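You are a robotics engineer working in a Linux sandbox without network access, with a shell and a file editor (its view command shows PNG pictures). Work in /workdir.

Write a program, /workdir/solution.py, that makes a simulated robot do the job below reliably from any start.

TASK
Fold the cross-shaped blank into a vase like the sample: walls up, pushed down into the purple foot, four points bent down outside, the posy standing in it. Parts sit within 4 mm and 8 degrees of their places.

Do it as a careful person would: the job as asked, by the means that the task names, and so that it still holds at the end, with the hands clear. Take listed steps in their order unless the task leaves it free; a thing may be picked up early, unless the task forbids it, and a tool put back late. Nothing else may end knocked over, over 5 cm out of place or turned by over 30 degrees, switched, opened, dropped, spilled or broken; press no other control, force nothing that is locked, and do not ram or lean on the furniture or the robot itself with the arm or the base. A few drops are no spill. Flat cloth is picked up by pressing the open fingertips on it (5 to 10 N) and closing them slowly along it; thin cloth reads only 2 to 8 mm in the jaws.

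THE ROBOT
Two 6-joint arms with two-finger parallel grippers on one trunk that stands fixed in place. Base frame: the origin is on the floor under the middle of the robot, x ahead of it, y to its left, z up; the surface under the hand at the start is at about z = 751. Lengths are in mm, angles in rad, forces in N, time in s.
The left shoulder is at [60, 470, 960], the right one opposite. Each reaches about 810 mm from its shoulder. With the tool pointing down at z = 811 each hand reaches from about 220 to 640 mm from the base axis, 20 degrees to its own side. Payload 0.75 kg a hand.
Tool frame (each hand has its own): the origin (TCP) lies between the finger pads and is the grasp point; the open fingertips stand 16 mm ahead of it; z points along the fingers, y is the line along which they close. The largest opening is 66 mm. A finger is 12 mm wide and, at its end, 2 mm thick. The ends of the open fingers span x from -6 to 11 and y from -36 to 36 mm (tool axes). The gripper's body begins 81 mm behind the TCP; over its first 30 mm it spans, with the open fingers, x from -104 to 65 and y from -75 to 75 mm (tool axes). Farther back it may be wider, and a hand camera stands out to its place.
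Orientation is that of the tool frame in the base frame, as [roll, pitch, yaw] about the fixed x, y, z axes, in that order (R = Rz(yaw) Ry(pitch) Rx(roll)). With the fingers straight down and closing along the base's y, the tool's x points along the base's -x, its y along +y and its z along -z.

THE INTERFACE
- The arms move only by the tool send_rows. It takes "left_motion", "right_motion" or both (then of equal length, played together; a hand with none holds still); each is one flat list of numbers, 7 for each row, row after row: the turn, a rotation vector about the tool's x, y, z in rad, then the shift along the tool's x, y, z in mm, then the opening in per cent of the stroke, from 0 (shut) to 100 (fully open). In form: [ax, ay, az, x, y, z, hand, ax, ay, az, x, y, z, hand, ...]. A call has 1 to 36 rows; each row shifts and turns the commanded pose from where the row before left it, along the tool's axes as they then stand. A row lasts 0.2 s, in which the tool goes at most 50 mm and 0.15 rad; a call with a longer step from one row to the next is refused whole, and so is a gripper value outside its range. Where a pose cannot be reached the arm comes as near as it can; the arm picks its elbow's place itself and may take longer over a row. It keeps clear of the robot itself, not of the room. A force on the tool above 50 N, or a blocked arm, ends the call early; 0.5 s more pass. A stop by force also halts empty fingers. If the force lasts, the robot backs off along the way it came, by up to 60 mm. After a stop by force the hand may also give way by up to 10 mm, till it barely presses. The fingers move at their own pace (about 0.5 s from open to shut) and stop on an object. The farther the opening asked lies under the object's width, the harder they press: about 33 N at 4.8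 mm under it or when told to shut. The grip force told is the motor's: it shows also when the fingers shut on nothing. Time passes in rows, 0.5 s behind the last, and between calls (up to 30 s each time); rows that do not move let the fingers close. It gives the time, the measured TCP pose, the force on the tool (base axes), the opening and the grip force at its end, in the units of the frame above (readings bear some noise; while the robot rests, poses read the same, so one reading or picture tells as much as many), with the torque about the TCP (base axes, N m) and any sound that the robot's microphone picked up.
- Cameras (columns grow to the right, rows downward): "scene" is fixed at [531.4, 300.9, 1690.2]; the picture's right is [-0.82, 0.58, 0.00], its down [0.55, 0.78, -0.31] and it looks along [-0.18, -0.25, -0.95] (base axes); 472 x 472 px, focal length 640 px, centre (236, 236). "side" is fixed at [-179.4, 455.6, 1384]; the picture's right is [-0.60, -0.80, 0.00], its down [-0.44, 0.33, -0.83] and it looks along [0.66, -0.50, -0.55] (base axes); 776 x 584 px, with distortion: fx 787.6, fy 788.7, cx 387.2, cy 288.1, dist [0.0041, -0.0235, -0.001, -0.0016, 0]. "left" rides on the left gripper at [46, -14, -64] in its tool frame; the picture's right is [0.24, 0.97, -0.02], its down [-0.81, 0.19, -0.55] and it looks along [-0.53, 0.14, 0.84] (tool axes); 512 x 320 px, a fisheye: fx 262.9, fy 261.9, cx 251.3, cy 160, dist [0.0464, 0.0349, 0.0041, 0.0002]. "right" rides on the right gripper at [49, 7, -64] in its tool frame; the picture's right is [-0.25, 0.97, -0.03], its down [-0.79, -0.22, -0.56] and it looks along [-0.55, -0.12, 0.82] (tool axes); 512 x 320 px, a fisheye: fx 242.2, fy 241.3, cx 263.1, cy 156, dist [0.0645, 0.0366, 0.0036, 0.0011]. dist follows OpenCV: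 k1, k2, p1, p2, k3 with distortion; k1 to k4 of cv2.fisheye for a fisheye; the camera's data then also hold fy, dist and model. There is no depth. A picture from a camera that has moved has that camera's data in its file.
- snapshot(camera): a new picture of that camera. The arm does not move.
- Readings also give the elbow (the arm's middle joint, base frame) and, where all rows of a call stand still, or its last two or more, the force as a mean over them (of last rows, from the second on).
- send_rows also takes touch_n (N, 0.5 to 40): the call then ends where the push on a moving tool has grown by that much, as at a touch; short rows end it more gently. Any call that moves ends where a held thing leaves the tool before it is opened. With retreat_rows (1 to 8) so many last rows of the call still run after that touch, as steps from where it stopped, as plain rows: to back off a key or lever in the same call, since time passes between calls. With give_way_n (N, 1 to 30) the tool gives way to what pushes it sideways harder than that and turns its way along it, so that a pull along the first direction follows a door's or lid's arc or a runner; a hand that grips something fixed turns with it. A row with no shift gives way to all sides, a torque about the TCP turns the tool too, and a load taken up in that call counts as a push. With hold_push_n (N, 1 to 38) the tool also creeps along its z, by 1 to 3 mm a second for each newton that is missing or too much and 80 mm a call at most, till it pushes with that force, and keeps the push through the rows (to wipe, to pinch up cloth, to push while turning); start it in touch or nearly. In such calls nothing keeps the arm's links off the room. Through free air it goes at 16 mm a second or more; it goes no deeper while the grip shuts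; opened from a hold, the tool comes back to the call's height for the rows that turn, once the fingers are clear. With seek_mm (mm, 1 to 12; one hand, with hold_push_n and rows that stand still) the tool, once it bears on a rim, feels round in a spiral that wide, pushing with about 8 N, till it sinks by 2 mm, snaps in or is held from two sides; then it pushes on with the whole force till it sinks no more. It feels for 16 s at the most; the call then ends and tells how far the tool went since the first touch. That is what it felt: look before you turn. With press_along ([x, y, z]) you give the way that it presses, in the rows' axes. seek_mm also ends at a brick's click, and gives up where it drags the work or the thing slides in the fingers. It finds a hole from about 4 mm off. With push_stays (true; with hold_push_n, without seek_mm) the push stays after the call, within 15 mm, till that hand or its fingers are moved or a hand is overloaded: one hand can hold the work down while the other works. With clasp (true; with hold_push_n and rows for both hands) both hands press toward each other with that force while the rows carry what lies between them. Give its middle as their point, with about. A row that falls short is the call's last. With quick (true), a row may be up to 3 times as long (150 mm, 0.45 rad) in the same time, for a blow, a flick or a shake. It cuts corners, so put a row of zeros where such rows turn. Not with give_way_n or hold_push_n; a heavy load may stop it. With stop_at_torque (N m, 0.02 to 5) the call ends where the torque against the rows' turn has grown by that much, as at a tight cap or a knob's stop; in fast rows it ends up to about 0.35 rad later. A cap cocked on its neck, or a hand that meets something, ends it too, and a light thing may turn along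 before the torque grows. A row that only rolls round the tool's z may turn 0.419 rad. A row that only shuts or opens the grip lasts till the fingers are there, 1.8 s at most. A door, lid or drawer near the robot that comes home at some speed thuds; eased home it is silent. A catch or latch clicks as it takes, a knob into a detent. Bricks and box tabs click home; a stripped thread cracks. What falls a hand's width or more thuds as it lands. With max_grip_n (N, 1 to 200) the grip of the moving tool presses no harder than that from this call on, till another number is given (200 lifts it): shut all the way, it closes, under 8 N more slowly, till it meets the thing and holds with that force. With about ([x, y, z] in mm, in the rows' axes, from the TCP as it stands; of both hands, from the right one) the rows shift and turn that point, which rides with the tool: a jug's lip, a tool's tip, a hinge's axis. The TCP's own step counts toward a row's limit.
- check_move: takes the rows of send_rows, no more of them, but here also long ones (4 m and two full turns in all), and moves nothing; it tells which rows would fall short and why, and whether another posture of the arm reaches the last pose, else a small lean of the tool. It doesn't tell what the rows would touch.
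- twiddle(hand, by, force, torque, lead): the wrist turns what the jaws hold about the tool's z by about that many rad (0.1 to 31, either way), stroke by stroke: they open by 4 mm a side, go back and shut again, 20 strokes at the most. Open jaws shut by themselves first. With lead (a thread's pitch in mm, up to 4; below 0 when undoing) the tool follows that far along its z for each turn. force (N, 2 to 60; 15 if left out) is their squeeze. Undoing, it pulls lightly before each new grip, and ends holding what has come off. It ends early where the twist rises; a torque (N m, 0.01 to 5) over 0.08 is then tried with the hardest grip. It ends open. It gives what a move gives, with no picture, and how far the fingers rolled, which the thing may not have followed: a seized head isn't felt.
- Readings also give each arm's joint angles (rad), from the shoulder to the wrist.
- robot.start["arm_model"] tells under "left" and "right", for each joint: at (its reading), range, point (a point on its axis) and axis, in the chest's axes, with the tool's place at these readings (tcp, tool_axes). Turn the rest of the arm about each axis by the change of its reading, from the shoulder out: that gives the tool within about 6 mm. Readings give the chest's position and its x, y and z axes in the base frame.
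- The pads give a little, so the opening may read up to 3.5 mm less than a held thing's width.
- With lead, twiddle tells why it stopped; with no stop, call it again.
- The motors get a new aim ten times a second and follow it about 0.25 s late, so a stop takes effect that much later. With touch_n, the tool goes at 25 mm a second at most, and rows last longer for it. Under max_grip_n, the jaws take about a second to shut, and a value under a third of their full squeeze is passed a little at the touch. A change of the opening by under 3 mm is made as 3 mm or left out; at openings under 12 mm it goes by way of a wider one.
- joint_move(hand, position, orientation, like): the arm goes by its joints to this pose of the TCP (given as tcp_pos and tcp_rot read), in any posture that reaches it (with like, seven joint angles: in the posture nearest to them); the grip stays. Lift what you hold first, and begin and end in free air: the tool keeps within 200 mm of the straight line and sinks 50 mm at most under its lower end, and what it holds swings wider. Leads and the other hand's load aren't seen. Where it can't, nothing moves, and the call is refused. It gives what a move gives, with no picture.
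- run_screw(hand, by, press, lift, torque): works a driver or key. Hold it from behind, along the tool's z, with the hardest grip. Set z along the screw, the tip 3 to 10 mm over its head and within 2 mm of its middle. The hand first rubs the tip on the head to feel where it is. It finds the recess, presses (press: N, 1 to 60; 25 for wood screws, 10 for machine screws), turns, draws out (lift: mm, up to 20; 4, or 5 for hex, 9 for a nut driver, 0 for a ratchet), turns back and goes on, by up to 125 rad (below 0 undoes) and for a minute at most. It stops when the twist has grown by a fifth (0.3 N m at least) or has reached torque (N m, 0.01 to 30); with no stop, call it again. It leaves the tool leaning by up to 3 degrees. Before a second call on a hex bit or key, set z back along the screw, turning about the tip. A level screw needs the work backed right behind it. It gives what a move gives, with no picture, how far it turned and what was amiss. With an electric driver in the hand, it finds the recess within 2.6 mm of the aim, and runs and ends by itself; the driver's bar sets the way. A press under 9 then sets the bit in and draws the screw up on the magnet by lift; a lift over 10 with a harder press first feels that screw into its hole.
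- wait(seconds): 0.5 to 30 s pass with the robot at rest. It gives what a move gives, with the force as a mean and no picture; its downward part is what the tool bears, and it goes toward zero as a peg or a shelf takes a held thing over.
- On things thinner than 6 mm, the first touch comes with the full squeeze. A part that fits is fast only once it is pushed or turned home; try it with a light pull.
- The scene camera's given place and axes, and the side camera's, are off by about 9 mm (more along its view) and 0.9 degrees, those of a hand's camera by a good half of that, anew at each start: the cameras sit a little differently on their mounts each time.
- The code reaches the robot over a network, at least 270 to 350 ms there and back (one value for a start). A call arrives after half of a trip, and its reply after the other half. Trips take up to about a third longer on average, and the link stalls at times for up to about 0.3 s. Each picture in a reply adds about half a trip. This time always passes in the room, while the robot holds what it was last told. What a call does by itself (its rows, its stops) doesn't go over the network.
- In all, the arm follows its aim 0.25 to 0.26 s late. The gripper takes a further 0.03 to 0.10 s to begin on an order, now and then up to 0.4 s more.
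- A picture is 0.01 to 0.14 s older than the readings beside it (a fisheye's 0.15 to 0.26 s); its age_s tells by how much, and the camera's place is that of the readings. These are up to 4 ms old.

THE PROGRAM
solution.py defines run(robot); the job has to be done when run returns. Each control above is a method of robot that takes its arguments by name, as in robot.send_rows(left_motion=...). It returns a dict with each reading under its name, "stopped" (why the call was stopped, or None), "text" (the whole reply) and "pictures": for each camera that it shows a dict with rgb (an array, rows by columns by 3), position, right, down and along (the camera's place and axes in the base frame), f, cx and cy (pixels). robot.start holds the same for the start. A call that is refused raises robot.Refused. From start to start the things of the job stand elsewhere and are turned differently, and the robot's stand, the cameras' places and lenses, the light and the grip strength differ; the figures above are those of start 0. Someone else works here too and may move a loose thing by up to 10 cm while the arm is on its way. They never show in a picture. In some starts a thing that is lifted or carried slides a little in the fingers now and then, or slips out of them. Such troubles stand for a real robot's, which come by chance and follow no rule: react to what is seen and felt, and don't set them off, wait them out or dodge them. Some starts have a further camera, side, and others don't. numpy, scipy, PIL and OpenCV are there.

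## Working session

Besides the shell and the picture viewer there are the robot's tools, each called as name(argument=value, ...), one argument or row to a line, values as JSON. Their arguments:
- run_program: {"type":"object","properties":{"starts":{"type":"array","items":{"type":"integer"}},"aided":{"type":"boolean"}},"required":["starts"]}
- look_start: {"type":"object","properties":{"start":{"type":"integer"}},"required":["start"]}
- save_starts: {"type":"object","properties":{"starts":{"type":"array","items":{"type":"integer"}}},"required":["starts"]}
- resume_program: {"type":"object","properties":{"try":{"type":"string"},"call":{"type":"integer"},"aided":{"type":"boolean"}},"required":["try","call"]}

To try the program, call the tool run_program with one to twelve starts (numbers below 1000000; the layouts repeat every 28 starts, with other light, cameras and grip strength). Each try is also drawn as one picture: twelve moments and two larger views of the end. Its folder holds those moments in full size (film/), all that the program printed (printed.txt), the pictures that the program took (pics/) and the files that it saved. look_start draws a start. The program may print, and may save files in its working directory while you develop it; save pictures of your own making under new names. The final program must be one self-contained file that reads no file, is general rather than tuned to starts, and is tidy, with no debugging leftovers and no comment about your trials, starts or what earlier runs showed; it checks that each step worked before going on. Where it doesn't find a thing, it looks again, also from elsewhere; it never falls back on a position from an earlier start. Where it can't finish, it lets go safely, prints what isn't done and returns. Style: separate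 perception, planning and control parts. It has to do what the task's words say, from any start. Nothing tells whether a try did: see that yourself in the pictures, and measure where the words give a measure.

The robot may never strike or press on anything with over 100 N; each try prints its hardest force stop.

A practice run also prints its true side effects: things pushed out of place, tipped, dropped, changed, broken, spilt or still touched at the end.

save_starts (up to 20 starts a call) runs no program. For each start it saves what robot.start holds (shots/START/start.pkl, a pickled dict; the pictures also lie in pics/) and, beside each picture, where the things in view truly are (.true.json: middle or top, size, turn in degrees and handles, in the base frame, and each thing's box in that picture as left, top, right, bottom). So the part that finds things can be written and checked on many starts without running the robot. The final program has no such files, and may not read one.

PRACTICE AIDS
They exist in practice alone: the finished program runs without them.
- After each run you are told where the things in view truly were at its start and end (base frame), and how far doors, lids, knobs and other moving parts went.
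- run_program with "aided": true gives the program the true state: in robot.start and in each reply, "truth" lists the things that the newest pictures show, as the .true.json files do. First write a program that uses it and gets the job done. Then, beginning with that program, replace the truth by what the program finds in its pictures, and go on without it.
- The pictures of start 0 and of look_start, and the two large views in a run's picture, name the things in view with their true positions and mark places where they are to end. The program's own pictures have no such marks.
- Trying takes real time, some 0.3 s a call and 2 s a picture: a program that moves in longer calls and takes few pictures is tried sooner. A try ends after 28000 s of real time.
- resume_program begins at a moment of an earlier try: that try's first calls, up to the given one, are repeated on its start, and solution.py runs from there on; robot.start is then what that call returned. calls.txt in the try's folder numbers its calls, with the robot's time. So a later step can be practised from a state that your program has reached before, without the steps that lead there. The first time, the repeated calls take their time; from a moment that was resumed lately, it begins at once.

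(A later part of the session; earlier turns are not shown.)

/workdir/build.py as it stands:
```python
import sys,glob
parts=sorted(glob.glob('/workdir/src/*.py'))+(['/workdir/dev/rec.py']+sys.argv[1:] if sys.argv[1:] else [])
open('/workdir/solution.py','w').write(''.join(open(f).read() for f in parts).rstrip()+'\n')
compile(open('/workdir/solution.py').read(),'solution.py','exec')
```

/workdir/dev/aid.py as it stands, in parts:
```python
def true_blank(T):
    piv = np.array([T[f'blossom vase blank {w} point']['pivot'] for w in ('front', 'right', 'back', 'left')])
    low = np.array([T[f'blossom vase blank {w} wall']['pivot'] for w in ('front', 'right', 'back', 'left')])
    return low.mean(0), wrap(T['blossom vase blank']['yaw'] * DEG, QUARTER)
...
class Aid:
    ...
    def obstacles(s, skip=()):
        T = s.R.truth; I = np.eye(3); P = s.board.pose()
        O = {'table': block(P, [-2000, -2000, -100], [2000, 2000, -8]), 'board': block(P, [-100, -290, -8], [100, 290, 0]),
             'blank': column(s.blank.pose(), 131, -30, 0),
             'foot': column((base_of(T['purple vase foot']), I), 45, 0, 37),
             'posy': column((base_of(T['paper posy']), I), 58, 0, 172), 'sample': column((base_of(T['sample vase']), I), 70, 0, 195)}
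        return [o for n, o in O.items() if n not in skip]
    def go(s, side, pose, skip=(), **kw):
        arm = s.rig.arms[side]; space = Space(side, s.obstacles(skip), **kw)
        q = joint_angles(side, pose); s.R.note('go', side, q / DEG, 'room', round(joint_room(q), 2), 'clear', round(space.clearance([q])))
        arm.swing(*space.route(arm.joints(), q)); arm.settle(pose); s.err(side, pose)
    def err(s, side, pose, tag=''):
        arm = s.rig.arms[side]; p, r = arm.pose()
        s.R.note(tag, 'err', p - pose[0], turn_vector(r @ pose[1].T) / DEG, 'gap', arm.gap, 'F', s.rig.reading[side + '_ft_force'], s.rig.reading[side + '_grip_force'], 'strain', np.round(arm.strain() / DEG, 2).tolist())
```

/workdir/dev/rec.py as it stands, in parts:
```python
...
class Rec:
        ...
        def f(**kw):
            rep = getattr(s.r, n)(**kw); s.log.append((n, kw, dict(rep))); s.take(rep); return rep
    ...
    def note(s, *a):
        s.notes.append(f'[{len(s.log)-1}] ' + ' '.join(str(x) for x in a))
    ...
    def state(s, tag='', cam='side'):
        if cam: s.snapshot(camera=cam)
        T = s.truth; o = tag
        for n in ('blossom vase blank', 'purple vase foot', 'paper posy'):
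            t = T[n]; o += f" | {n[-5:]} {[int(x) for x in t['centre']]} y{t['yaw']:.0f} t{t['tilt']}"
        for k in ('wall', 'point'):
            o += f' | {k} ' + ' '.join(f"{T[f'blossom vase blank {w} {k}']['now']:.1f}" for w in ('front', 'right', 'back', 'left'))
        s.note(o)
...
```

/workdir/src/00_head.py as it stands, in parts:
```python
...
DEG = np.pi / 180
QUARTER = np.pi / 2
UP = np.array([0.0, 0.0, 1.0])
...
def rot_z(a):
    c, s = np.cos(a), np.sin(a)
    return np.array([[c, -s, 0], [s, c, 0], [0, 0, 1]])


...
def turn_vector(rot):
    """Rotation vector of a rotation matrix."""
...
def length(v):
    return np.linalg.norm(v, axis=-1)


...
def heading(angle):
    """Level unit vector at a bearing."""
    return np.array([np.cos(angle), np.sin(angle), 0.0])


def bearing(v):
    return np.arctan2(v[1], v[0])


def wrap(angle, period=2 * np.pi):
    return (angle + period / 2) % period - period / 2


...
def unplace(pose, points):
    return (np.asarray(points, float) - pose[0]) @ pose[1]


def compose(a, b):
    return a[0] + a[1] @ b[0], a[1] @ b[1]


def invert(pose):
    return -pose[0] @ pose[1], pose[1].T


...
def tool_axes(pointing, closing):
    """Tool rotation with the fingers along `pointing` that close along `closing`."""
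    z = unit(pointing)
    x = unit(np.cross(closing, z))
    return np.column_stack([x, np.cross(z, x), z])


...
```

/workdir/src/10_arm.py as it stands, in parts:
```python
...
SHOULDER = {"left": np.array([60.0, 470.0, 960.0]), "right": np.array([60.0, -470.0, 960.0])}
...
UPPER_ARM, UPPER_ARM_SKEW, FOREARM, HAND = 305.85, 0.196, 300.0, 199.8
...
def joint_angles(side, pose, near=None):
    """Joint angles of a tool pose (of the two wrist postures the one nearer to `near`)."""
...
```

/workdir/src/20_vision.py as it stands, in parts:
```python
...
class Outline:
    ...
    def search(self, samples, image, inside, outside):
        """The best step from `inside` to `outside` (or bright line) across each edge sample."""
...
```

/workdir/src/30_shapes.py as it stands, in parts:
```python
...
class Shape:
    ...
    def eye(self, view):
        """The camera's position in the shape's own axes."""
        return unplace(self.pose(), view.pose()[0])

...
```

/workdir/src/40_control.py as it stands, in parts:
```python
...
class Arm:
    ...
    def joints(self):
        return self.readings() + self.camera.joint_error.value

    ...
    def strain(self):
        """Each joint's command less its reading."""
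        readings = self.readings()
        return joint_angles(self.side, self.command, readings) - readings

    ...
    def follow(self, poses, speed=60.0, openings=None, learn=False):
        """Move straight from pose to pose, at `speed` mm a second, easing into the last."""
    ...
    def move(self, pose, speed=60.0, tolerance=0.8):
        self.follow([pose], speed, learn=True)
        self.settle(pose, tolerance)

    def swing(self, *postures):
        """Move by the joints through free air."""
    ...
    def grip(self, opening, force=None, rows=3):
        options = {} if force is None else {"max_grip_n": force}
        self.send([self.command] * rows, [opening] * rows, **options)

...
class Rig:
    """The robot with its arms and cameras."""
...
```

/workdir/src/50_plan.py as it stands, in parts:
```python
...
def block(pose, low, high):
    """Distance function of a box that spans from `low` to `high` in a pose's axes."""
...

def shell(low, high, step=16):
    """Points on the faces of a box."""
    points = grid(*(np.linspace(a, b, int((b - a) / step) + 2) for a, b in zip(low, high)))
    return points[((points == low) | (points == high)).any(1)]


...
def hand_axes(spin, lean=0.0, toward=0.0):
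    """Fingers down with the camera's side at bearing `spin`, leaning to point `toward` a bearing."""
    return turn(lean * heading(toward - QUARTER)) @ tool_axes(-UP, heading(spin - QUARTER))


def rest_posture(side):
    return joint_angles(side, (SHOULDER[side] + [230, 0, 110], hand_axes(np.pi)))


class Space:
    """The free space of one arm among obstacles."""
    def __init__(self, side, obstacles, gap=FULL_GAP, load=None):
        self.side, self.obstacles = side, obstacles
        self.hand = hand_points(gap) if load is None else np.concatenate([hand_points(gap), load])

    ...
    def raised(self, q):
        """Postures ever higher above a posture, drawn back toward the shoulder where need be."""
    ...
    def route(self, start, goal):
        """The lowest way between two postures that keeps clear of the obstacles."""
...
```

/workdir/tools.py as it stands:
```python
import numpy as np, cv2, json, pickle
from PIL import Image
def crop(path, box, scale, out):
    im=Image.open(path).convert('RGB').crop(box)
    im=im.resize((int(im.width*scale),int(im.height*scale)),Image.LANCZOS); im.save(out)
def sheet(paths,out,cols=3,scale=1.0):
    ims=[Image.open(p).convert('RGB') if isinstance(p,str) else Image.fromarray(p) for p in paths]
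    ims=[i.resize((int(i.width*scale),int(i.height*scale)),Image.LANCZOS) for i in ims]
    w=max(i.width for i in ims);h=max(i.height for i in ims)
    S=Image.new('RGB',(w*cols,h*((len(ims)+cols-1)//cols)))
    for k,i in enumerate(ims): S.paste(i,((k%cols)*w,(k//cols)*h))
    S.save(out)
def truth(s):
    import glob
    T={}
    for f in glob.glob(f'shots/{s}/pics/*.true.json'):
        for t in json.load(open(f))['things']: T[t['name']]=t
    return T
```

```bash
cd /workdir && cat $(ls -d runs/* | tail -1)/notes.txt
```

```text
[7] left [-48.2  18.3  96.6   0.   65.1  11.8] [ 0.6  0.8  0.9 13.8] [-0.4  0.4 -0.9  0.7  0.8 -2.1] [1.2 1.2 1.8 2.  2.1 2.7]
[9] left [-84.3  -0.2 135.6  62.5  59.2  -5.6] [ 0.5  0.7  0.7 12. ] [-0.7  0.4 -0.7  1.1  0.4 -2.6] [0.7 0.9 1.1 1.2 1.2 1.7]
[11] left [-43.4  58.4  30.4   0.7 116.2 106.7] [0.5 0.8 0.8 9.5] [-0.8  0.4 -0.7  1.3  0.4 -2.8] [0.5 0.7 1.  0.7 0.9 1. ]
[13] left [-14.2  -4.6 139.3 -66.4  54.1  31.8] [ 0.5  0.7  0.7 13.3] [-0.8  0.4 -0.6  1.3  0.3 -2.8] [0.4 0.6 0.7 0.6 0.7 0.9]
[15] left [ -17.7   65.5   24.2  -46.7  110.8 -146.9] [ 0.6  0.8  0.9 10.3] [-0.8  0.3 -0.6  1.4  0.3 -2.9] [0.3 0.5 0.7 0.5 0.6 0.7]
[19] right [ 45.3  41.3  57.9   0.   80.7 -74.7] [ 0.7  0.7  1.  11.2] [-0.3 -0.4  0.7  1.2 -0.9 -0.3] [0.8 1.8 3.2 1.7 2.9 1.9]
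[21] right [ 57.2  13.7  94.6 -24.3  59.9 -52.7] [ 0.6  0.7  1.  11.7] [-0.3 -0.4  0.5  1.2 -0.9 -0.2] [0.6 1.1 1.8 1.2 1.8 1.5]
[23] right [  45.4   59.4   23.7    0.    96.9 -134.6] [0.7 0.8 1.  8.2] [-0.2 -0.3  0.5  1.1 -0.8 -0.1] [0.5 0.9 1.6 0.9 1.4 1. ]
[25] right [ 39.9  57.6  29.4  25.   94.8 101.6] [ 0.6  1.   1.  12.2] [-0.2 -0.3  0.5  1.1 -0.8 -0.1] [0.4 0.8 1.4 0.7 1.1 0.9]
[27] right [ 56.1  23.2  76.4  -5.7  55.9 148.3] [ 0.6  0.7  1.  12. ] [-0.2 -0.3  0.5  1.1 -0.8 -0.1] [0.4 0.7 1.3 0.7 1.  0.8]
[28] CAL left [-0.012373907920356125, 0.005664289741984682, -0.009562601364496952, 0.024259808866007006, 0.0043298174497965036, -0.0481060094846007] [3.4935030420915005, -1.520203565951306, -6.82420147869845, -0.0026402100282887798, 0.00016525326530537717, 0.003909882813246768]
[28] CAL right [-0.0007652711561068808, -0.005929836821545597, 0.007472570453477604, 0.01368733126806975, -0.013719363073876825, 0.007343670422867564] [0.829396025656438, 0.9329377454796677, 7.4099062864043805, 0.004173441680791086, -0.0017483364111144661, 0.011210342309821668]
[28] [354.7 -21.2 759.1  -0.1  -0.   -0. ] [370.3 131.6 789.8   0.2   0.    0. ] [425.1 -41.6 759.6  -0.3   0.    0. ]
[28] go left [ -4.9  18.5 140.2  89.1 -57.2  65.2] room 0.55 clear 50
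[35]  err [-1.7 -0.9 -0.8] [-0.1  0.1 -0.5] gap 66.0 F [2.5, -1.0, 0.1] 0.0 strain [1.06, 0.29, 0.6, 0.56, 0.32, 0.25]
[36] before | blank [370, 131, 790] y99 t0 |  foot [425, -42, 777] y161 t0 |  posy [302, -39, 845] y68 t0 | wall -0.1 -0.2 -0.1 -0.2 | point -0.0 -0.0 -0.0 -0.0
[41]  err [ 0.4 -0.2 -0.2] [ 0.1 -0.1  0.2] gap 66.0 F [5.5, 0.9, -6.2] 0.1 strain [0.47, -0.51, 0.59, 0.7, 0.59, 0.38]
[42] (145, -15, 30) | blank [370, 131, 790] y99 t0 |  foot [425, -42, 777] y161 t0 |  posy [302, -39, 845] y68 t0 | wall -0.1 -0.2 -0.1 -0.2 | point -0.0 -0.0 -0.0 -0.0
[44]  err [ 0.3  0.3 -0. ] [-0.1 -0.1  0.1] gap 66.0 F [-3.6, 2.3, 4.6] 0.1 strain [0.25, 0.37, -0.29, 0.46, 0.4, 0.28]
[45] (115, -18, 28) | blank [370, 131, 790] y99 t0 |  foot [425, -42, 777] y161 t0 |  posy [302, -39, 845] y68 t0 | wall -0.1 -0.2 -0.1 -0.2 | point -0.0 -0.0 -0.0 -0.0
[51]  err [-0.4  0.1 -1.6] [ 0.3 -0.2 -0.3] gap 66.0 F [-5.0, 0.2, 2.7] 0.1 strain [0.97, 0.29, -0.08, 0.41, 0.01, 0.37]
[52] (82, -18, 24) | blank [370, 131, 790] y99 t0 |  foot [425, -42, 777] y161 t0 |  posy [302, -39, 845] y68 t0 | wall -0.1 -0.2 -0.1 -0.2 | point -0.0 -0.0 -0.0 -0.0
[53]  err [-0.3 -0.4 -0.1] [0.1 0.1 0.3] gap 66.0 F [4.0, -2.5, 1.6] 0.0 strain [1.14, 0.42, 0.42, 0.83, -0.13, 0.52]
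[54] (80, 0, 18) | blank [370, 131, 791] y99 t4 |  foot [425, -42, 777] y161 t0 |  posy [302, -39, 845] y68 t0 | wall -0.1 -0.2 -0.1 -0.2 | point -0.0 0.0 -0.0 -0.0
[60]  err [ 0.6 -0.8  0.3] [-0.3  0.  -0.2] gap 66.0 F [-0.2, 1.7, 4.6] 0.0 strain [0.29, 0.3, 0.67, 0.35, 0.26, 0.72]
[61] (78, 15, 15) | blank [370, 127, 793] y99 t9 |  foot [425, -42, 777] y161 t0 |  posy [302, -39, 845] y68 t0 | wall -0.1 -0.2 -0.1 -0.2 | point -0.0 0.0 -0.0 -0.0
[64]  err [-0.5  0.3  0.3] [0. 0. 0.] gap 66.0 F [5.6, 0.8, -8.0] 0.0 strain [0.16, -0.66, 0.63, 0.23, 0.5, 0.01]
[65] (78, 27, 15) | blank [369, 125, 795] y100 t15 |  foot [425, -42, 777] y161 t0 |  posy [302, -39, 845] y68 t0 | wall -0.1 -0.2 -0.1 -0.2 | point -0.0 0.0 -0.0 -0.0
[67]  err [ 0.9 -0.7  3. ] [-0.2 -0.2  0.3] gap 1.0 F [-4.7, 0.7, 6.2] 0.8 strain [0.97, 0.7, -0.3, 0.68, 0.21, 0.61]
[68] shut | blank [371, 121, 796] y100 t15 |  foot [425, -42, 777] y161 t0 |  posy [302, -39, 845] y68 t0 | wall -0.2 -0.5 -0.4 0.6 | point -0.0 0.0 -0.0 0.0
[73] lifted | blank [371, 121, 846] y100 t16 |  foot [425, -42, 777] y161 t0 |  posy [302, -39, 845] y68 t0 | wall -0.2 -0.6 -0.4 0.6 | point -0.0 0.0 -0.0 0.0
[79]  err [ 0.9  0.6 -0. ] [0.2 0.2 0.3] gap 1.0 F [2.8, -1.9, 1.1] 0.2 strain [1.15, 0.73, 0.61, 0.72, -0.11, 1.15]
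[80] level | blank [371, 124, 858] y100 t1 |  foot [425, -42, 777] y161 t0 |  posy [302, -39, 845] y68 t0 | wall -0.2 -0.7 -0.4 0.6 | point -0.0 0.0 -0.0 0.0
[82]  err [-1.6 -0.2 -1.5] [ 0.2 -0.5 -0.5] gap 1.0 F [5.6, -0.8, -6.8] 1.3 strain [0.42, -0.62, 0.56, 0.86, 0.28, -0.04]
[83] (20, 40) | blank [366, 125, 815] y99 t21 |  foot [425, -42, 777] y161 t0 |  posy [302, -39, 845] y68 t0 | wall -0.2 -0.7 -0.4 0.6 | point -0.0 0.0 -0.0 0.0
[84]  err [-2.6 -0.  -1.6] [ 0.1 -0.2 -0.7] gap 1.2 F [-3.7, 1.5, -4.6] 1.6 strain [0.34, -0.64, -0.11, 0.55, 0.49, 0.17]
[85] (25, 20) | blank [366, 124, 798] y99 t18 |  foot [425, -42, 777] y161 t0 |  posy [302, -39, 845] y68 t0 | wall -0.2 6.2 -0.4 1.1 | point -0.0 -0.0 -0.0 0.1
[86]  err [-2.4  0.8 -1.4] [ 0.  -0.4 -0.6] gap 1.7 F [-2.1, 1.3, -6.1] 2.3 strain [0.19, -0.64, -0.25, 0.78, 0.62, -0.21]
[87] (30, 8) | blank [366, 122, 793] y99 t9 |  foot [425, -42, 777] y161 t0 |  posy [302, -39, 845] y68 t0 | wall -0.2 16.3 -0.4 0.9 | point -0.0 0.0 -0.0 0.1
[88]  err [-1.7  2.1 -2.8] [ 0.  -0.4 -0.5] gap 1.8 F [-2.3, 1.4, -6.4] 3.0 strain [0.01, -0.79, -0.46, 1.44, 0.61, -0.98]
[89] (40, 3) | blank [367, 122, 790] y99 t0 |  foot [425, -42, 777] y161 t0 |  posy [302, -39, 845] y68 t0 | wall -0.2 34.6 -0.4 0.9 | point -0.0 0.0 -0.0 0.1
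[90]  err [-2.2  2.6 -3.9] [ 0.4 -0.3 -0.8] gap 1.0 F [-1.8, 1.1, -7.2] 0.7 strain [0.07, -0.74, -0.42, 0.83, 0.08, -0.58]
[91] (40, 50) | blank [365, 130, 818] y99 t28 |  foot [425, -42, 777] y161 t0 |  posy [302, -39, 845] y68 t0 | wall -0.2 12.9 -0.4 1.1 | point -0.0 0.0 -0.0 0.1
[92]  err [-0.3  1.  -3. ] [ 0.2 -0.5 -0.8] gap 1.8 F [2.1, -0.1, 4.2] 3.0 strain [0.16, 0.17, 0.64, 0.67, 0.44, -0.21]
[93] (40, 3) | blank [368, 121, 790] y99 t0 |  foot [425, -42, 777] y161 t0 |  posy [302, -39, 845] y68 t0 | wall -0.2 34.6 -0.4 0.9 | point -0.0 0.0 -0.0 0.1
[94]  err [ 0.3  3.6 -1.8] [ 0.4 -0.1 -0.8] gap 2.3 F [-1.8, 2.0, -3.9] 4.9 strain [-0.11, -0.5, -0.15, 0.56, 0.22, -0.13]
[95] (60, 2) | blank [369, 120, 790] y98 t0 |  foot [425, -42, 777] y161 t0 |  posy [302, -39, 845] y68 t0 | wall -0.0 50.3 -0.4 0.9 | point -0.0 3.3 -0.0 0.1
[96]  err [-1.8  3.8 -5.3] [ 0.6  0.1 -1. ] gap 1.0 F [0.2, 0.4, -5.7] 0.7 strain [0.01, -0.79, -0.52, 0.89, 0.09, -0.63]
[97] (60, 50) | blank [364, 134, 815] y98 t27 |  foot [425, -42, 777] y161 t0 |  posy [302, -39, 845] y68 t0 | wall -0.0 33.1 -0.4 2.6 | point -0.0 1.2 -0.0 0.1
[98]  err [ 1.9  2.2 -0.9] [ 0.5 -0.5 -0.5] gap 2.2 F [2.1, 0.2, 4.9] 4.6 strain [0.13, 0.61, 0.74, -0.2, 0.19, 1.0]
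[99] (60, 2) | blank [371, 120, 790] y98 t0 |  foot [425, -42, 777] y161 t0 |  posy [302, -39, 845] y68 t0 | wall -0.0 51.6 -0.4 0.8 | point -0.0 1.9 -0.0 0.5
[99] Traceback (most recent call last):
  File "solution.py", line 1046, in run
    try: experiment(REC)
         ~~~~~~~~~~^^^^^
  File "solution.py", line 1121, in experiment
    P = folded(angle * DEG, rise); L.follow([P], 30); A.err('left', P); R.state(str((angle, rise)))
                                   ~~~~~~~~^^^^^^^^^
  File "solution.py", line 807, in follow
    raise Setback(f"the way of the {self.side} arm leads out of its reach")
<run_path>.Setback: the way of the left arm leads out of its reach
```

View /workdir/runs/008_start0/film.png

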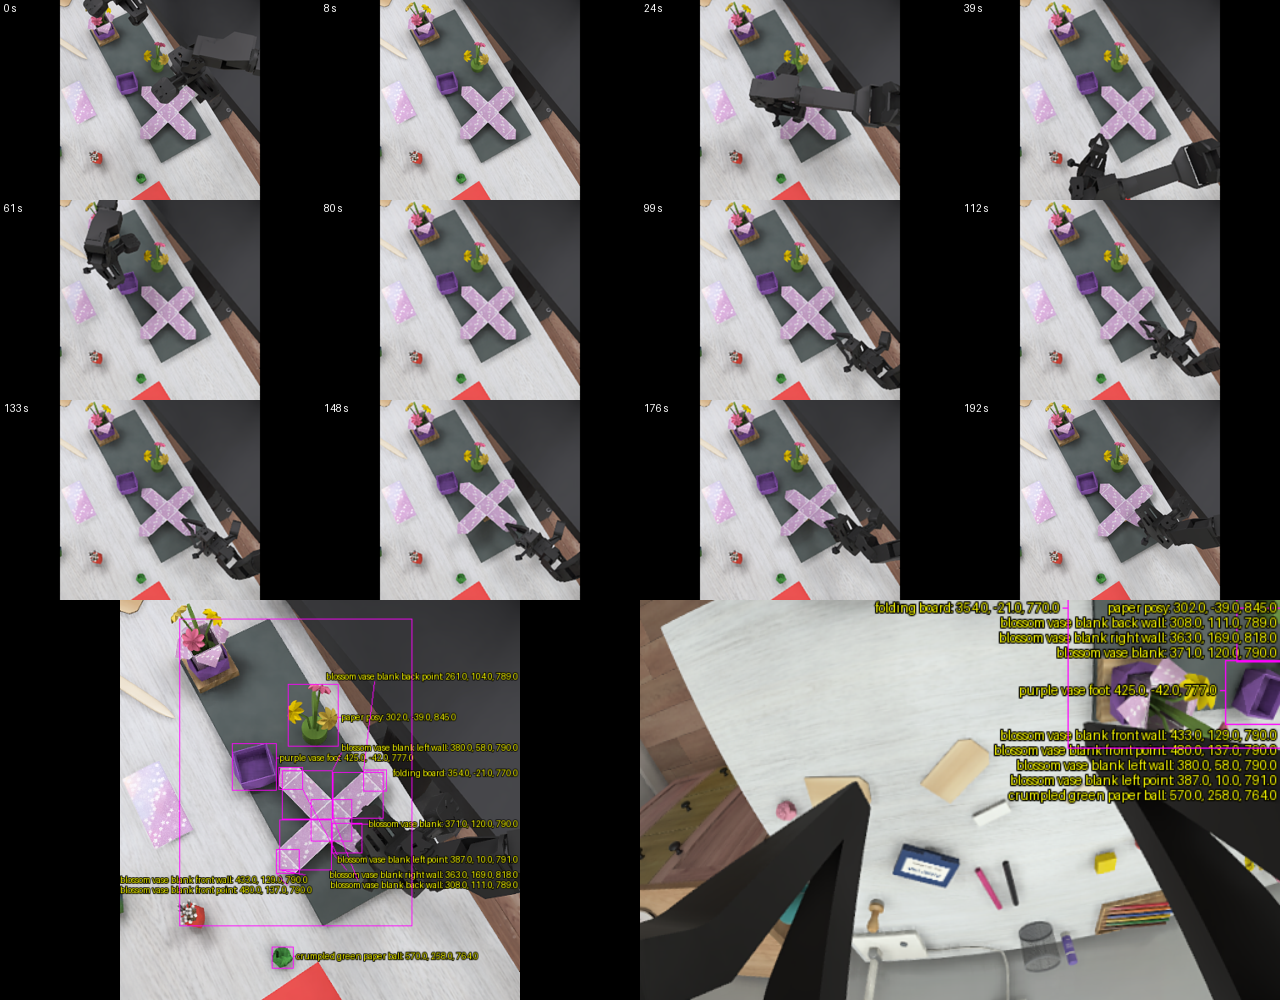

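```bash
cd /workdir && python - <<'EOF'
from lib import *
from tools import truth
for s in range(28):
    T=truth(s if s!=17 else 45);f=T['purple vase foot'];p=T['paper posy'];b=T['blossom vase blank'];B=T['folding board'];S=T['sample vase']
    c=lambda t:np.array(t['centre'][:2]).astype(int)
    rel=lambda t:((c(t)-c(B))@rot_z((B['yaw']+90)*DEG)[:2,:2]).astype(int)
    print(s,'blank',c(b),int(wrap(b['yaw'],90)),'foot',c(f),int(wrap(f['yaw'],90)),f['tilt'],'rel',rel(f),'R',int(length(c(f)-[60,-470])),'posy',c(p),rel(p),'d',int(length(c(p)-c(f))),'sample d',int(length(c(S)-c(f))),'blank d',int(length(c(b)-c(f))))
EOF
```

```text
0 blank [370 131] 9 foot [425 -42] -19 0 rel [ 72 -13] R 562 posy [302 -39] [-49 -23] d 123 sample d 233 blank d 181
1 blank [351 160] 4 foot [478 -87] 8 13 rel [ 108 -104] R 566 posy [ 330 -130] [ -41 -140] d 154 sample d 150 blank d 277Traceback (most recent call last):
  File "<stdin>", line 4, in <module>
KeyError: 'sample vase'
```

```bash
cd /workdir && python - <<'EOF'
from lib import *
from tools import truth
for s in range(2,28):
    T=truth(s if s!=17 else 45);f=T['purple vase foot'];p=T['paper posy'];b=T['blossom vase blank'];B=T['folding board'];S=T.get('sample vase',B)
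    c=lambda t:np.array(t['centre'][:2]).astype(int)
    rel=lambda t:((c(t)-c(B))@rot_z((B['yaw']+90)*DEG)[:2,:2]).astype(int)
    print(s,'bl',*c(b),int(wrap(b['yaw'],90)),'ft',*c(f),int(wrap(f['yaw'],90)),'t',f['tilt'],'rel',*rel(f),'R',int(length(c(f)-[60,-470])),'posy',*rel(p),'d',int(length(c(p)-c(f))),'S',int(length(c(S)-c(f))))
EOF
```

```text
2 bl 534 181 -23 ft 499 -54 -12 t 0 rel -48 -79 R 604 posy -70 -220 d 142 S 93
3 bl 366 97 -11 ft 432 -56 17 t 0 rel 76 0 R 556 posy -31 -63 d 125 S 246
4 bl 386 91 3 ft 468 -91 37 t 0 rel 96 -24 R 556 posy -44 -94 d 157 S 223
5 bl 384 112 -6 ft 467 -23 -11 t 0 rel 92 17 R 604 posy -46 -146 d 214 S 265
6 bl 331 143 5 ft 326 -40 44 t 0 rel 1 -29 R 505 posy -38 -130 d 108 S 221
7 bl 366 89 -22 ft 408 -130 32 t 0 rel 58 -62 R 486 posy -57 -208 d 186 S 182
8 bl 408 168 8 ft 480 -32 43 t 0 rel 91 -41 R 606 posy -36 -164 d 177 S 207
9 bl 376 147 10 ft 489 -49 -34 t 9 rel 111 -44 R 601 posy -49 -111 d 174 S 208
10 bl 373 22 17 ft 424 -162 30 t 0 rel 61 -27 R 476 posy -62 -76 d 133 S 217
11 bl 373 82 -22 ft 320 -106 -6 t 0 rel -58 -40 R 447 posy 88 -14 d 149 S 231
12 bl 336 124 14 ft 463 -40 24 t 11 rel 108 -24 R 589 posy -63 -153 d 214 S 228
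13 bl 351 134 -15 ft 442 -109 29 t 0 rel 96 -86 R 525 posy -34 -146 d 144 S 164
14 bl 361 149 7 ft 437 -58 11 t 0 rel 76 -57 R 558 posy -27 -141 d 133 S 187
15 bl 419 126 6 ft 440 -58 -2 t 0 rel 42 -34 R 560 posy -37 -142 d 134 S 210
16 bl 348 3 -9 ft 398 -156 -13 t 0 rel 74 0 R 461 posy -52 37 d 132 S 246
17 bl 388 140 15 ft 460 -121 33 t 0 rel 98 -104 R 530 posy -52 -175 d 167 S 147
18 bl 369 124 14 ft 441 -20 23 t 0 rel 82 8 R 589 posy -38 -160 d 208 S 256
19 bl 381 140 -3 ft 496 -31 28 t 0 rel 98 -28 R 618 posy -57 -113 d 177 S 221
20 bl 341 290 21 ft 445 176 21 t 0 rel 93 26 R 752 posy -40 -154 d 225 S 274
21 bl 390 102 17 ft 479 -75 -42 t 0 rel 71 -32 R 575 posy 85 74 d 107 S 214
22 bl 394 211 -12 ft 424 -72 3 t 0 rel -10 -129 R 539 posy -56 -254 d 132 S 130
23 bl 338 170 -6 ft 422 -34 35 t 0 rel 57 -60 R 566 posy -38 -139 d 124 S 184
24 bl 333 141 21 ft 334 -35 -35 t 0 rel -21 -24 R 514 posy -36 -148 d 125 S 232
25 bl 377 153 23 ft 432 -33 -8 t 0 rel 41 -37 R 573 posy -33 -150 d 135 S 207
26 bl 361 165 6 ft 435 -39 -4 t 0 rel 64 -56 R 571 posy -39 -165 d 150 S 189
27 bl 381 153 -24 ft 320 -67 4 t 0 rel -47 -76 R 479 posy 211 -59 d 259 S 196
```

```bash
cd /workdir && cat >> dev/aid.py <<'EOF'
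def scoop_pose(c, out, r, z, pitch, gap):
    pointing = -heading(out) * np.cos(pitch) - UP * np.sin(pitch)
    upper = -heading(out) * np.sin(pitch) + UP * np.cos(pitch)
    return c + r * heading(out) + z * UP - 15.5 * pointing + gap / 2 * upper, tool_axes(pointing, upper)
def lay(A, off=(0, 0, 0), twist=0):
    R = A.R; L = A.rig.arms['left']; c = A.blank.position; f = A.foot.position + 37.5 * UP + off
    home = lambda p, yaw: bearing(SHOULDER['left'] - p) + wrap(yaw - bearing(SHOULDER['left'] - p), QUARTER)
    out, fout = home(c, A.blank.yaw), home(f, A.foot.yaw) + twist
    pose = lambda *a: scoop_pose(c, out, *a)
    A.go('left', pose(150, 20, 30 * DEG, 66), skip=('blank',))
    L.follow([pose(a[0], a[1], a[2] * DEG, 66) for a in [(145, -15, 28), (115, -18, 25), (72, -18, 22)]], 40, learn=True)
    gaps = [66, 50, 14]
    L.follow([pose(72, -3, 20 * DEG, 66), pose(73, 10, 18 * DEG, 50), pose(73, 19, 15 * DEG, 14)], 25, gaps, learn=True)
    L.grip(0); A.err('left', pose(73, 19, 15 * DEG, 14)); R.state('shut')
    P = L.pose(); L.move((P[0] + 50 * UP, P[1]), 40); R.state('lifted')
    held = unplace(L.pose(), true_blank(R.truth)[0]); R.note('held', held)
    th = 12.5 * DEG
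    axes = scoop_pose(f, fout, 0, 0, th, 0)[1]
    centre = f - 31 * heading(fout) - 31 * axes[:, 2]
    at = lambda h: (centre + h * UP - axes @ held, axes)
    L.swing(joint_angles('left', at(45), L.joints())); L.move(at(6), 40); R.state('over')
    L.follow([at(0)], 20); A.err('left', at(0)); R.state('down')
    L.grip(66); R.state('open')
    P = L.pose(); L.follow([(P[0] + 65 * heading(fout), P[1]), (P[0] + 75 * heading(fout) + 80 * UP, P[1])], 50); R.state('away')
    L.swing(*Space('left', A.obstacles(('blank',))).route(L.joints(), rest_posture('left')))
EOF
sed -i 's/^                R.note(side, q \/ DEG.*$//; s/^        for side, arm in rig.arms.items(): R.note(.CAL.*$//' dev/aid.py
cat > dev/e2.py <<'EOF'

def experiment(R):
    A = Aid(R); lay(A); G = A.rig.arms['right']; f = A.foot.position
    spin = A.foot.yaw + np.pi
    G.grip(0)
    at = lambda h: (f + (h + 15.5) * UP - 3.7 * heading(spin), hand_axes(spin))
    A.go('right', at(60), skip=('blank',), gap=0)
    for h in [42, 36, 33, 30, 27, 24, 21, 60, 21, 18, 15, 60, 15, 12, 9, 6, 3, 60, 130]:
        G.follow([at(h)], 20); A.err('right', at(h), h); R.state()
EOF
python build.py dev/aid.py dev/e2.py
```

```text
(no output)
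```

run_program(
  starts=[7],
  aided=true,
)

```text
start 7: the program ran to its end; ended at 100 s after 32 calls; force stops 0; side effects: none; picture: runs/009_start7/film.png
truly, at the start (base frame, mm): purple vase foot middle [408.0, -130.0, 778.0], turned -58.0 degrees; blossom vase blank middle [366.0, 89.0, 790.0], turned -112.0 degrees; paper posy middle [280.0, -266.0, 846.0], turned -86.0 degrees; sample vase middle [387.0, -311.0, 857.0], turned -95.0 degrees; blossom vase blank right point middle [325.0, -14.0, 790.0], turned to -0.0 degrees (shut -122.0, open 0.0); blossom vase blank right wall middle [343.0, 30.0, 790.0], turned to -0.2 degrees (shut 90.0, open 0.0); blossom vase blank front wall middle [308.0, 112.0, 790.0], turned to -0.1 degrees (shut 90.0, open 0.0); blossom vase blank front point middle [263.0, 130.0, 790.0], turned to -0.0 degrees (shut -122.0, open 0.0); blossom vase blank back wall middle [425.0, 66.0, 790.0], turned to -0.1 degrees (shut 90.0, open 0.0); blossom vase blank left wall middle [389.0, 148.0, 790.0], turned to -0.2 degrees (shut 90.0, open 0.0); folding board middle [355.0, -63.0, 771.0], turned -95.0 degrees; blossom vase blank back point middle [469.0, 48.0, 790.0], turned to -0.0 degrees (shut -122.0, open 0.0); blossom vase blank left point middle [407.0, 192.0, 790.0], turned to -0.0 degrees (shut -122.0, open 0.0); bone folder middle [573.0, -401.0, 755.0], turned -50.0 degrees; wooden plaque middle [476.0, -545.0, 754.0], turned -130.0 degrees; eraser middle [605.0, -571.0, 758.0], turned -40.0 degrees
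truly, at the end (base frame, mm): purple vase foot middle [408.0, -130.0, 778.0], turned -58.0 degrees; blossom vase blank middle [366.0, 89.0, 790.0], turned -112.0 degrees; paper posy middle [280.0, -266.0, 846.0], turned -86.0 degrees; blossom vase blank front point middle [263.0, 130.0, 790.0], turned to -0.0 degrees (shut -122.0, open 0.0); blossom vase blank front wall middle [308.0, 112.0, 790.0], turned to -0.1 degrees (shut 90.0, open 0.0); blossom vase blank right wall middle [343.0, 30.0, 790.0], turned to -0.2 degrees (shut 90.0, open 0.0); blossom vase blank left wall middle [389.0, 148.0, 790.0], turned to -0.2 degrees (shut 90.0, open 0.0); blossom vase blank right point middle [325.0, -14.0, 790.0], turned to -0.0 degrees (shut -122.0, open 0.0); blossom vase blank left point middle [407.0, 192.0, 790.0], turned to -0.0 degrees (shut -122.0, open 0.0); blossom vase blank back wall middle [425.0, 66.0, 790.0], turned to -0.1 degrees (shut 90.0, open 0.0); folding board middle [355.0, -63.0, 771.0], turned -95.0 degrees; blossom vase blank back point middle [469.0, 48.0, 790.0], turned to -0.0 degrees (shut -122.0, open 0.0); sample vase middle [387.0, -311.0, 857.0], turned -95.0 degrees; crumpled green paper ball middle [568.0, 113.0, 764.0], turned -112.0 degrees; wooden plaque middle [476.0, -545.0, 754.0], turned -130.0 degrees; wooden plaque middle [412.0, -688.0, 754.0], turned -127.0 degrees
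truly, parts that move: blossom vase blank right point turns from -122 (shut) to 0 (open) degrees: -0 at the start, -0 to -0 on the way, -0 at the end; blossom vase blank right wall turns from 90 (shut) to 0 (open) degrees: -0.2 at the start, -0.2 to -0.2 on the way, -0.2 at the end; blossom vase blank front wall turns from 90 (shut) to 0 (open) degrees: -0.1 at the start, -0.1 to -0.1 on the way, -0.1 at the end; blossom vase blank front point turns from -122 (shut) to 0 (open) degrees: -0 at the start, -0 to -0 on the way, -0 at the end; blossom vase blank back wall turns from 90 (shut) to 0 (open) degrees: -0.1 at the start, -0.1 to -0.1 on the way, -0.1 at the end; blossom vase blank left wall turns from 90 (shut) to 0 (open) degrees: -0.2 at the start, -0.2 to -0.2 on the way, -0.2 at the end; blossom vase blank back point turns from -122 (shut) to 0 (open) degrees: -0 at the start, -0 to -0 on the way, -0 at the end; blossom vase blank left point turns from -122 (shut) to 0 (open) degrees: -0 at the start, -0 to -0 on the way, -0 at the end
^^^^^^^^^^
  File "solution.py", line 1093, in go
    arm.swing(*space.route(arm.joints(), q)); arm.settle(pose); s.err(side, pose)
    ~~~~~~~~~^^^^^^^^^^^^^^^^^^^^^^^^^^^^^^^
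  File "solution.py", line 829, in swing
    self.drive(eased(path))
    ~~~~~~~~~~^^^^^^^^^^^^^
  File "solution.py", line 787, in drive
    self.send(commands, [self.opening] + openings)
    ~~~~~~~~~^^^^^^^^^^^^^^^^^^^^^^^^^^^^^^^^^^^^^
  File "solution.py", line 768, in send
    raise Setback(f"the {self.side} arm stopped: {reply['stopped'] or 'out of reach'}")
<run_path>.Setback: the left arm stopped: out of reach
```

```bash
cd /workdir && cat > notes.sh <<'EOF'
cat ${1:-$(ls -d /workdir/runs/* | tail -1)}/notes.txt | sed 's/|  posy[^|]*//; s/  */ /g; s/\[ /[/g; s/strain.*//; s/-0\.0\b/0/g' 
EOF
sh notes.sh
```

```text
[31] [355.5 -62.7 759.7 -0.1 0. 0. ] [366.6 89.4 790.6 -0.4 -0. 0. ] [408.8 -130.6 760. 0.6 0. 0. ]
[31] go left [-87.9 18.5 139.9 -79.9 -53.6 114.8] room 0.56 clear 57
[32] Traceback (most recent call last):
 File "solution.py", line 1046, in run
 try: experiment(REC)
 ~~~~~~~~~~^^^^^
 File "solution.py", line 1124, in experiment
 A = Aid(R); lay(A); G = A.rig.arms['right']; f = A.foot.position
 ~~~^^^
 File "solution.py", line 1106, in lay
 A.go('left', pose(150, 20, 30 * DEG, 66), skip=('blank',))
 ~~~~^^^^^^^^^^^^^^^^^^^^^^^^^^^^^^^^^^^^^^^^^^^^^^^^^^^^^^
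 File "solution.py", line 1093, in go
 arm.swing(*space.route(arm.joints(), q)); arm.settle(pose); s.err(side, pose)
 ~~~~~~~~~^^^^^^^^^^^^^^^^^^^^^^^^^^^^^^^
 File "solution.py", line 829, in swing
 self.drive(eased(path))
 ~~~~~~~~~~^^^^^^^^^^^^^
 File "solution.py", line 787, in drive
 self.send(commands, [self.opening] + openings)
 ~~~~~~~~~^^^^^^^^^^^^^^^^^^^^^^^^^^^^^^^^^^^^^
 File "solution.py", line 768, in send
 raise Setback(f"the {self.side} arm stopped: {reply['stopped'] or 'out of reach'}")
<run_path>.Setback: the left arm stopped: out of reach
```

```bash
cd /workdir && python - <<'EOF'
from lib import *
d=pickle.load(open('runs/009_start7/log.pkl','rb'))
print([l for l in d[-1][2]['text'].split('\n') if 'left' in l and ('reach' in l or 'joint' in l)])
print(len(d[-1][1]['left_motion'])/7)
EOF
```

```text
['left_joint angles: [1.37, 0.246, 0.0, 2.412, 1.335, -0.709, -1.885]', "left hand out of reach, approached as far as the arm can: row 25 (row 25: the arm would meet the robot's body; short by 5.0 mm and 0.035 rad)", "left joints allow a turn about the tool's z of: [0.175, -0.175]"]
29.0
```

```bash
cd /workdir && cat > dev/e3.py <<'EOF'

import re
def experiment(R):
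    rig = Rig(R)
    for side, arm in rig.arms.items(): arm.swing(Space(side, []).raised(arm.joints())[0], rest_posture(side))
    L = rig.arms['left']
    def check(poses):
        cur = L.command; rows = []
        for p in poses:
            s, r = compose(invert(cur), p); rows += [*turn_vector(r), *s, 100.]; cur = p
        return R.check_move(left_motion=[float(x) for x in rows])['text']
    for name, axes in [('down', hand_axes(np.pi)), ('fwd', tool_axes([.9, -.3, -.45], [0, 1, 0])), ('fwdv', tool_axes([.9, -.3, -.45], [0, 0, 1]))]:
        for y in (300, 200, 50):
            for z in (880, 950, 1020, 1100):
                xs = np.arange(260, -30, -10)
                poses = [(np.array([x, y, z]) + HAND * axes[:, 2], axes) for x in xs]
                t = check([(np.array([400, 300, 1000.]), L.command[1])] + poses)
                m = re.search(r'row (\d+): ([^;]*)', t)
                R.note(name, y, z, (xs[int(m[1]) - 2], m[2], joint_angles('left', poses[int(m[1]) - 2]) / DEG) if m else t[:100])
    R.note(t)
EOF
python build.py dev/e3.py
```

```text
(no output)
```

run_program(
  starts=[7],
  aided=true,
)

```text
start 7: the program ran to its end; ended at 20 s after 38 calls; force stops 0; side effects: none; picture: runs/010_start7/film.png
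truly, at the start (base frame, mm): purple vase foot middle [408.0, -130.0, 778.0], turned -58.0 degrees; blossom vase blank middle [366.0, 89.0, 790.0], turned -112.0 degrees; paper posy middle [280.0, -266.0, 846.0], turned -86.0 degrees; sample vase middle [387.0, -311.0, 857.0], turned -95.0 degrees; blossom vase blank right point middle [325.0, -14.0, 790.0], turned to -0.0 degrees (shut -122.0, open 0.0); blossom vase blank right wall middle [343.0, 30.0, 790.0], turned to -0.2 degrees (shut 90.0, open 0.0); blossom vase blank front wall middle [308.0, 112.0, 790.0], turned to -0.1 degrees (shut 90.0, open 0.0); blossom vase blank front point middle [263.0, 130.0, 790.0], turned to -0.0 degrees (shut -122.0, open 0.0); blossom vase blank back wall middle [425.0, 66.0, 790.0], turned to -0.1 degrees (shut 90.0, open 0.0); blossom vase blank left wall middle [389.0, 148.0, 790.0], turned to -0.2 degrees (shut 90.0, open 0.0); folding board middle [355.0, -63.0, 771.0], turned -95.0 degrees; blossom vase blank back point middle [469.0, 48.0, 790.0], turned to -0.0 degrees (shut -122.0, open 0.0); blossom vase blank left point middle [407.0, 192.0, 790.0], turned to -0.0 degrees (shut -122.0, open 0.0); bone folder middle [573.0, -401.0, 755.0], turned -50.0 degrees; wooden plaque middle [476.0, -545.0, 754.0], turned -130.0 degrees; eraser middle [605.0, -571.0, 758.0], turned -40.0 degrees
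truly, at the end (base frame, mm): purple vase foot middle [408.0, -130.0, 778.0], turned -58.0 degrees; blossom vase blank middle [366.0, 89.0, 790.0], turned -112.0 degrees; paper posy middle [280.0, -266.0, 846.0], turned -86.0 degrees; sample vase middle [387.0, -311.0, 857.0], turned -95.0 degrees; wooden plaque middle [476.0, -545.0, 754.0], turned -130.0 degrees; wooden plaque middle [412.0, -688.0, 754.0], turned -127.0 degrees; blossom vase blank left point middle [407.0, 192.0, 790.0], turned to -0.0 degrees (shut -122.0, open 0.0); bone folder middle [573.0, -401.0, 755.0], turned -50.0 degrees; blossom vase blank left wall middle [389.0, 148.0, 790.0], turned to -0.2 degrees (shut 90.0, open 0.0); blossom vase blank front point middle [263.0, 130.0, 790.0], turned to -0.0 degrees (shut -122.0, open 0.0); ink pad lid middle [544.0, -677.0, 767.0], turned to -0.0 degrees (shut 0.0, open 120.0)
truly, parts that move: blossom vase blank right point turns from -122 (shut) to 0 (open) degrees: -0 at the start, -0 to -0 on the way, -0 at the end; blossom vase blank right wall turns from 90 (shut) to 0 (open) degrees: -0.2 at the start, -0.2 to -0.2 on the way, -0.2 at the end; blossom vase blank front wall turns from 90 (shut) to 0 (open) degrees: -0.1 at the start, -0.1 to -0.1 on the way, -0.1 at the end; blossom vase blank front point turns from -122 (shut) to 0 (open) degrees: -0 at the start, -0 to -0 on the way, -0 at the end; blossom vase blank back wall turns from 90 (shut) to 0 (open) degrees: -0.1 at the start, -0.1 to -0.1 on the way, -0.1 at the end; blossom vase blank left wall turns from 90 (shut) to 0 (open) degrees: -0.2 at the start, -0.2 to -0.2 on the way, -0.2 at the end; blossom vase blank back point turns from -122 (shut) to 0 (open) degrees: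 -0 at the start, -0 to -0 on the way, -0 at the end; blossom vase blank left point turns from -122 (shut) to 0 (open) degrees: -0 at the start, -0 to -0 on the way, -0 at the end
```

```bash
cd /workdir && sh notes.sh | sed 's/np.int64//; s/array//' | cut -c1-600
```

```text
[3] down 300 880 ((230), "the arm would meet the robot's body", ([-45. , 33.1, 141.8, 0. , 5.1, -45. ]))
[4] down 300 950 ((230), "the arm would meet the robot's body", ([-45. , 15.8, 144.4, 0. , 19.7, -45. ]))
[5] down 300 1020 ((180), "the arm would meet the robot's body", ([-54.8, -4.9, 149.4, 0. , 35.6, -54.8]))
[6] down 300 1100 every row is in reach
[7] down 200 880 ((230), "the arm would meet the robot's body", ([-57.8, 36.6, 125.5, 0. , 17.9, -57.8]))
[8] down 200 950 ((230), "the arm would meet the robot's body", ([-57.8, 23.2, 127.6, 0. , 29.1, -57.8]))
[9] down 200 1020 ((180), "the arm would meet the robot's body", ([-66. , 8.1, 131.6, 0. , 40.4, -66. ]))
[10] down 200 1100 every row is in reach
[11] down 50 880 ((230), "the arm would meet the robot's body", ([-68. , 48.7, 92.4, 0. , 38.9, -68. ]))
[12] down 50 950 ((230), "the arm would meet the robot's body", ([-68. , 38.9, 94.4, 0. , 46.7, -68. ]))
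[13] down 50 1020 ((180), "the arm would meet the robot's body", ([-74.1, 28.2, 97.8, 0. , 54. , -74.1]))
[14] down 50 1100 every row is in reach
[15] fwd 300 880 ((260), 'joint 6 at its end (1 is at the shoulder)', ([-40.4, 33.7, 137.4, -23.9, -56.4, -4.2]))
[16] fwd 300 950 every row is in reach
[17] fwd 300 1020 every row is in reach
[18] fwd 300 1100 every row is in reach
[19] fwd 200 880 ((140), "the arm would meet the robot's body", ([-73.5, 34.5, 133.5, -60.6, -58.2, 3.5]))
[20] fwd 200 950 every row is in reach
[21] fwd 200 1020 every row is in reach
[22] fwd 200 1100 every row is in reach
[23] fwd 50 880 ((150), "the arm would meet the robot's body", ([-77.9, 46. , 98.9, -80.6, -52.1, 30.7]))
[24] fwd 50 950 every row is in reach
[25] fwd 50 1020 every row is in reach
[26] fwd 50 1100 every row is in reach
[27] fwdv 300 880 ((150), "the arm would meet the robot's body", ([-62.1, 33. , 151. , -42.5, -67.5, 87. ]))
[28] fwdv 300 950 ((100), "the arm would meet the robot's body", ([-76.8, 10.7, 157.7, -63.8, -59. , 101.6]))
[29] fwdv 300 1020 every row is in reach
[30] fwdv 300 1100 every row is in reach
[31] fwdv 200 880 ((150), "the arm would meet the robot's body", ([-71.6, 34.7, 132.8, -58.9, -57.6, 101.8]))
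[32] fwdv 200 950 ((100), "the arm would meet the robot's body", ([-81.6, 18.8, 137.6, -75.9, -56.2, 115.4]))
[33] fwdv 200 1020 every row is in reach
[34] fwdv 200 1100 every row is in reach
[35] fwdv 50 880 ((150), "the arm would meet the robot's body", ([-77.9, 46. , 98.9, -80.6, -52.1, 128.8]))
[36] fwdv 50 950 ((30), "the arm would meet the robot's body", ([-94.1, 34.7, 103.1, 82.1, 62.1, -42.7]))
[37] fwdv 50 1020 every row is in reach
[38] fwdv 50 1100 every row is in reach
[38] every row is in reach
```

```bash
cd /workdir && python - <<'EOF'
s=open('src/50_plan.py').read()
s=s.replace('''def shell(low''','''TRUNK = block((np.zeros(3), np.eye(3)), [-500, -900, 0], [160, 900, 870])


def shell(low''')
s=s.replace("self.side, self.obstacles = side, obstacles","self.side, self.obstacles = side, [TRUNK, *obstacles]")
open('src/50_plan.py','w').write(s)
s=open('dev/aid.py').read()
s=s.replace("out, fout = home(c, A.blank.yaw), home","out, fout = A.blank.yaw + QUARTER, home")
open('dev/aid.py','w').write(s)
EOF
python build.py dev/aid.py dev/e2.py
```

```text
(no output)
```

run_program(
  starts=[7],
  aided=true,
)

```text
start 7: the program ran to its end; ended at 127 s after 46 calls; force stops 0; side effects: vase blank left is still touched; picture: runs/011_start7/film.png
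truly, at the start (base frame, mm): purple vase foot middle [408.0, -130.0, 778.0], turned -58.0 degrees; blossom vase blank middle [366.0, 89.0, 790.0], turned -112.0 degrees; paper posy middle [280.0, -266.0, 846.0], turned -86.0 degrees; sample vase middle [387.0, -311.0, 857.0], turned -95.0 degrees; blossom vase blank right point middle [325.0, -14.0, 790.0], turned to -0.0 degrees (shut -122.0, open 0.0); blossom vase blank right wall middle [343.0, 30.0, 790.0], turned to -0.2 degrees (shut 90.0, open 0.0); blossom vase blank front wall middle [308.0, 112.0, 790.0], turned to -0.1 degrees (shut 90.0, open 0.0); blossom vase blank front point middle [263.0, 130.0, 790.0], turned to -0.0 degrees (shut -122.0, open 0.0); blossom vase blank back wall middle [425.0, 66.0, 790.0], turned to -0.1 degrees (shut 90.0, open 0.0); blossom vase blank left wall middle [389.0, 148.0, 790.0], turned to -0.2 degrees (shut 90.0, open 0.0); folding board middle [355.0, -63.0, 771.0], turned -95.0 degrees; blossom vase blank back point middle [469.0, 48.0, 790.0], turned to -0.0 degrees (shut -122.0, open 0.0); blossom vase blank left point middle [407.0, 192.0, 790.0], turned to -0.0 degrees (shut -122.0, open 0.0); bone folder middle [573.0, -401.0, 755.0], turned -50.0 degrees; wooden plaque middle [476.0, -545.0, 754.0], turned -130.0 degrees; eraser middle [605.0, -571.0, 758.0], turned -40.0 degrees
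truly, at the end (base frame, mm): purple vase foot middle [408.0, -130.0, 778.0], turned -58.0 degrees; blossom vase blank middle [424.0, -129.0, 869.0], turned -61.0 degrees; paper posy middle [280.0, -266.0, 846.0], turned -86.0 degrees; blossom vase blank left point middle [372.0, -32.0, 887.0], turned to -0.0 degrees (shut -122.0, open 0.0); blossom vase blank left wall middle [395.0, -74.0, 880.0], turned to -0.9 degrees (shut 90.0, open 0.0); blossom vase blank back wall middle [480.0, -99.0, 871.0], turned to -0.5 degrees (shut 90.0, open 0.0); blossom vase blank front wall middle [369.0, -158.0, 867.0], turned to 0.0 degrees (shut 90.0, open 0.0); folding board middle [355.0, -63.0, 771.0], turned -95.0 degrees; blossom vase blank back point middle [522.0, -76.0, 872.0], turned to -0.0 degrees (shut -122.0, open 0.0); blossom vase blank front point middle [327.0, -181.0, 866.0], turned to 0.0 degrees (shut -122.0, open 0.0); blossom vase blank right wall middle [454.0, -183.0, 858.0], turned to -0.7 degrees (shut 90.0, open 0.0); blossom vase blank right point middle [477.0, -225.0, 849.0], turned to -0.0 degrees (shut -122.0, open 0.0); crumpled green paper ball middle [568.0, 113.0, 764.0], turned -112.0 degrees; sample vase middle [387.0, -311.0, 857.0], turned -95.0 degrees; cotton swab middle [648.0, -18.0, 789.0], turned -100.0 degrees; cotton swab middle [651.0, -18.0, 789.0], turned 18.0 degrees
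truly, parts that move: blossom vase blank right point turns from -122 (shut) to 0 (open) degrees: -0 at the start, -0 to -0 on the way, -0 at the end; blossom vase blank right wall turns from 90 (shut) to 0 (open) degrees: -0.2 at the start, -0.7 to -0.2 on the way, -0.7 at the end; blossom vase blank front wall turns from 90 (shut) to 0 (open) degrees: -0.1 at the start, -0.1 to 0 on the way, 0 at the end; blossom vase blank front point turns from -122 (shut) to 0 (open) degrees: -0 at the start, -0 to -0 on the way, 0 at the end; blossom vase blank back wall turns from 90 (shut) to 0 (open) degrees: -0.1 at the start, -0.5 to -0.1 on the way, -0.5 at the end; blossom vase blank left wall turns from 90 (shut) to 0 (open) degrees: -0.2 at the start, -0.9 to -0.1 on the way, -0.9 at the end; blossom vase blank back point turns from -122 (shut) to 0 (open) degrees: -0 at the start, -0 to -0 on the way, -0 at the end; blossom vase blank left point turns from -122 (shut) to 0 (open) degrees: -0 at the start, -0 to -0 on the way, -0 at the end
"solution.py", line 1120, in lay
    L.swing(joint_angles('left', at(45), L.joints())); L.move(at(6), 40); R.state('over')
    ~~~~~~~^^^^^^^^^^^^^^^^^^^^^^^^^^^^^^^^^^^^^^^^^^
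  File "solution.py", line 829, in swing
    self.drive(eased(path))
    ~~~~~~~~~~^^^^^^^^^^^^^
  File "solution.py", line 787, in drive
    self.send(commands, [self.opening] + openings)
    ~~~~~~~~~^^^^^^^^^^^^^^^^^^^^^^^^^^^^^^^^^^^^^
  File "solution.py", line 768, in send
    raise Setback(f"the {self.side} arm stopped: {reply['stopped'] or 'out of reach'}")
<run_path>.Setback: the left arm stopped: out of reach
```

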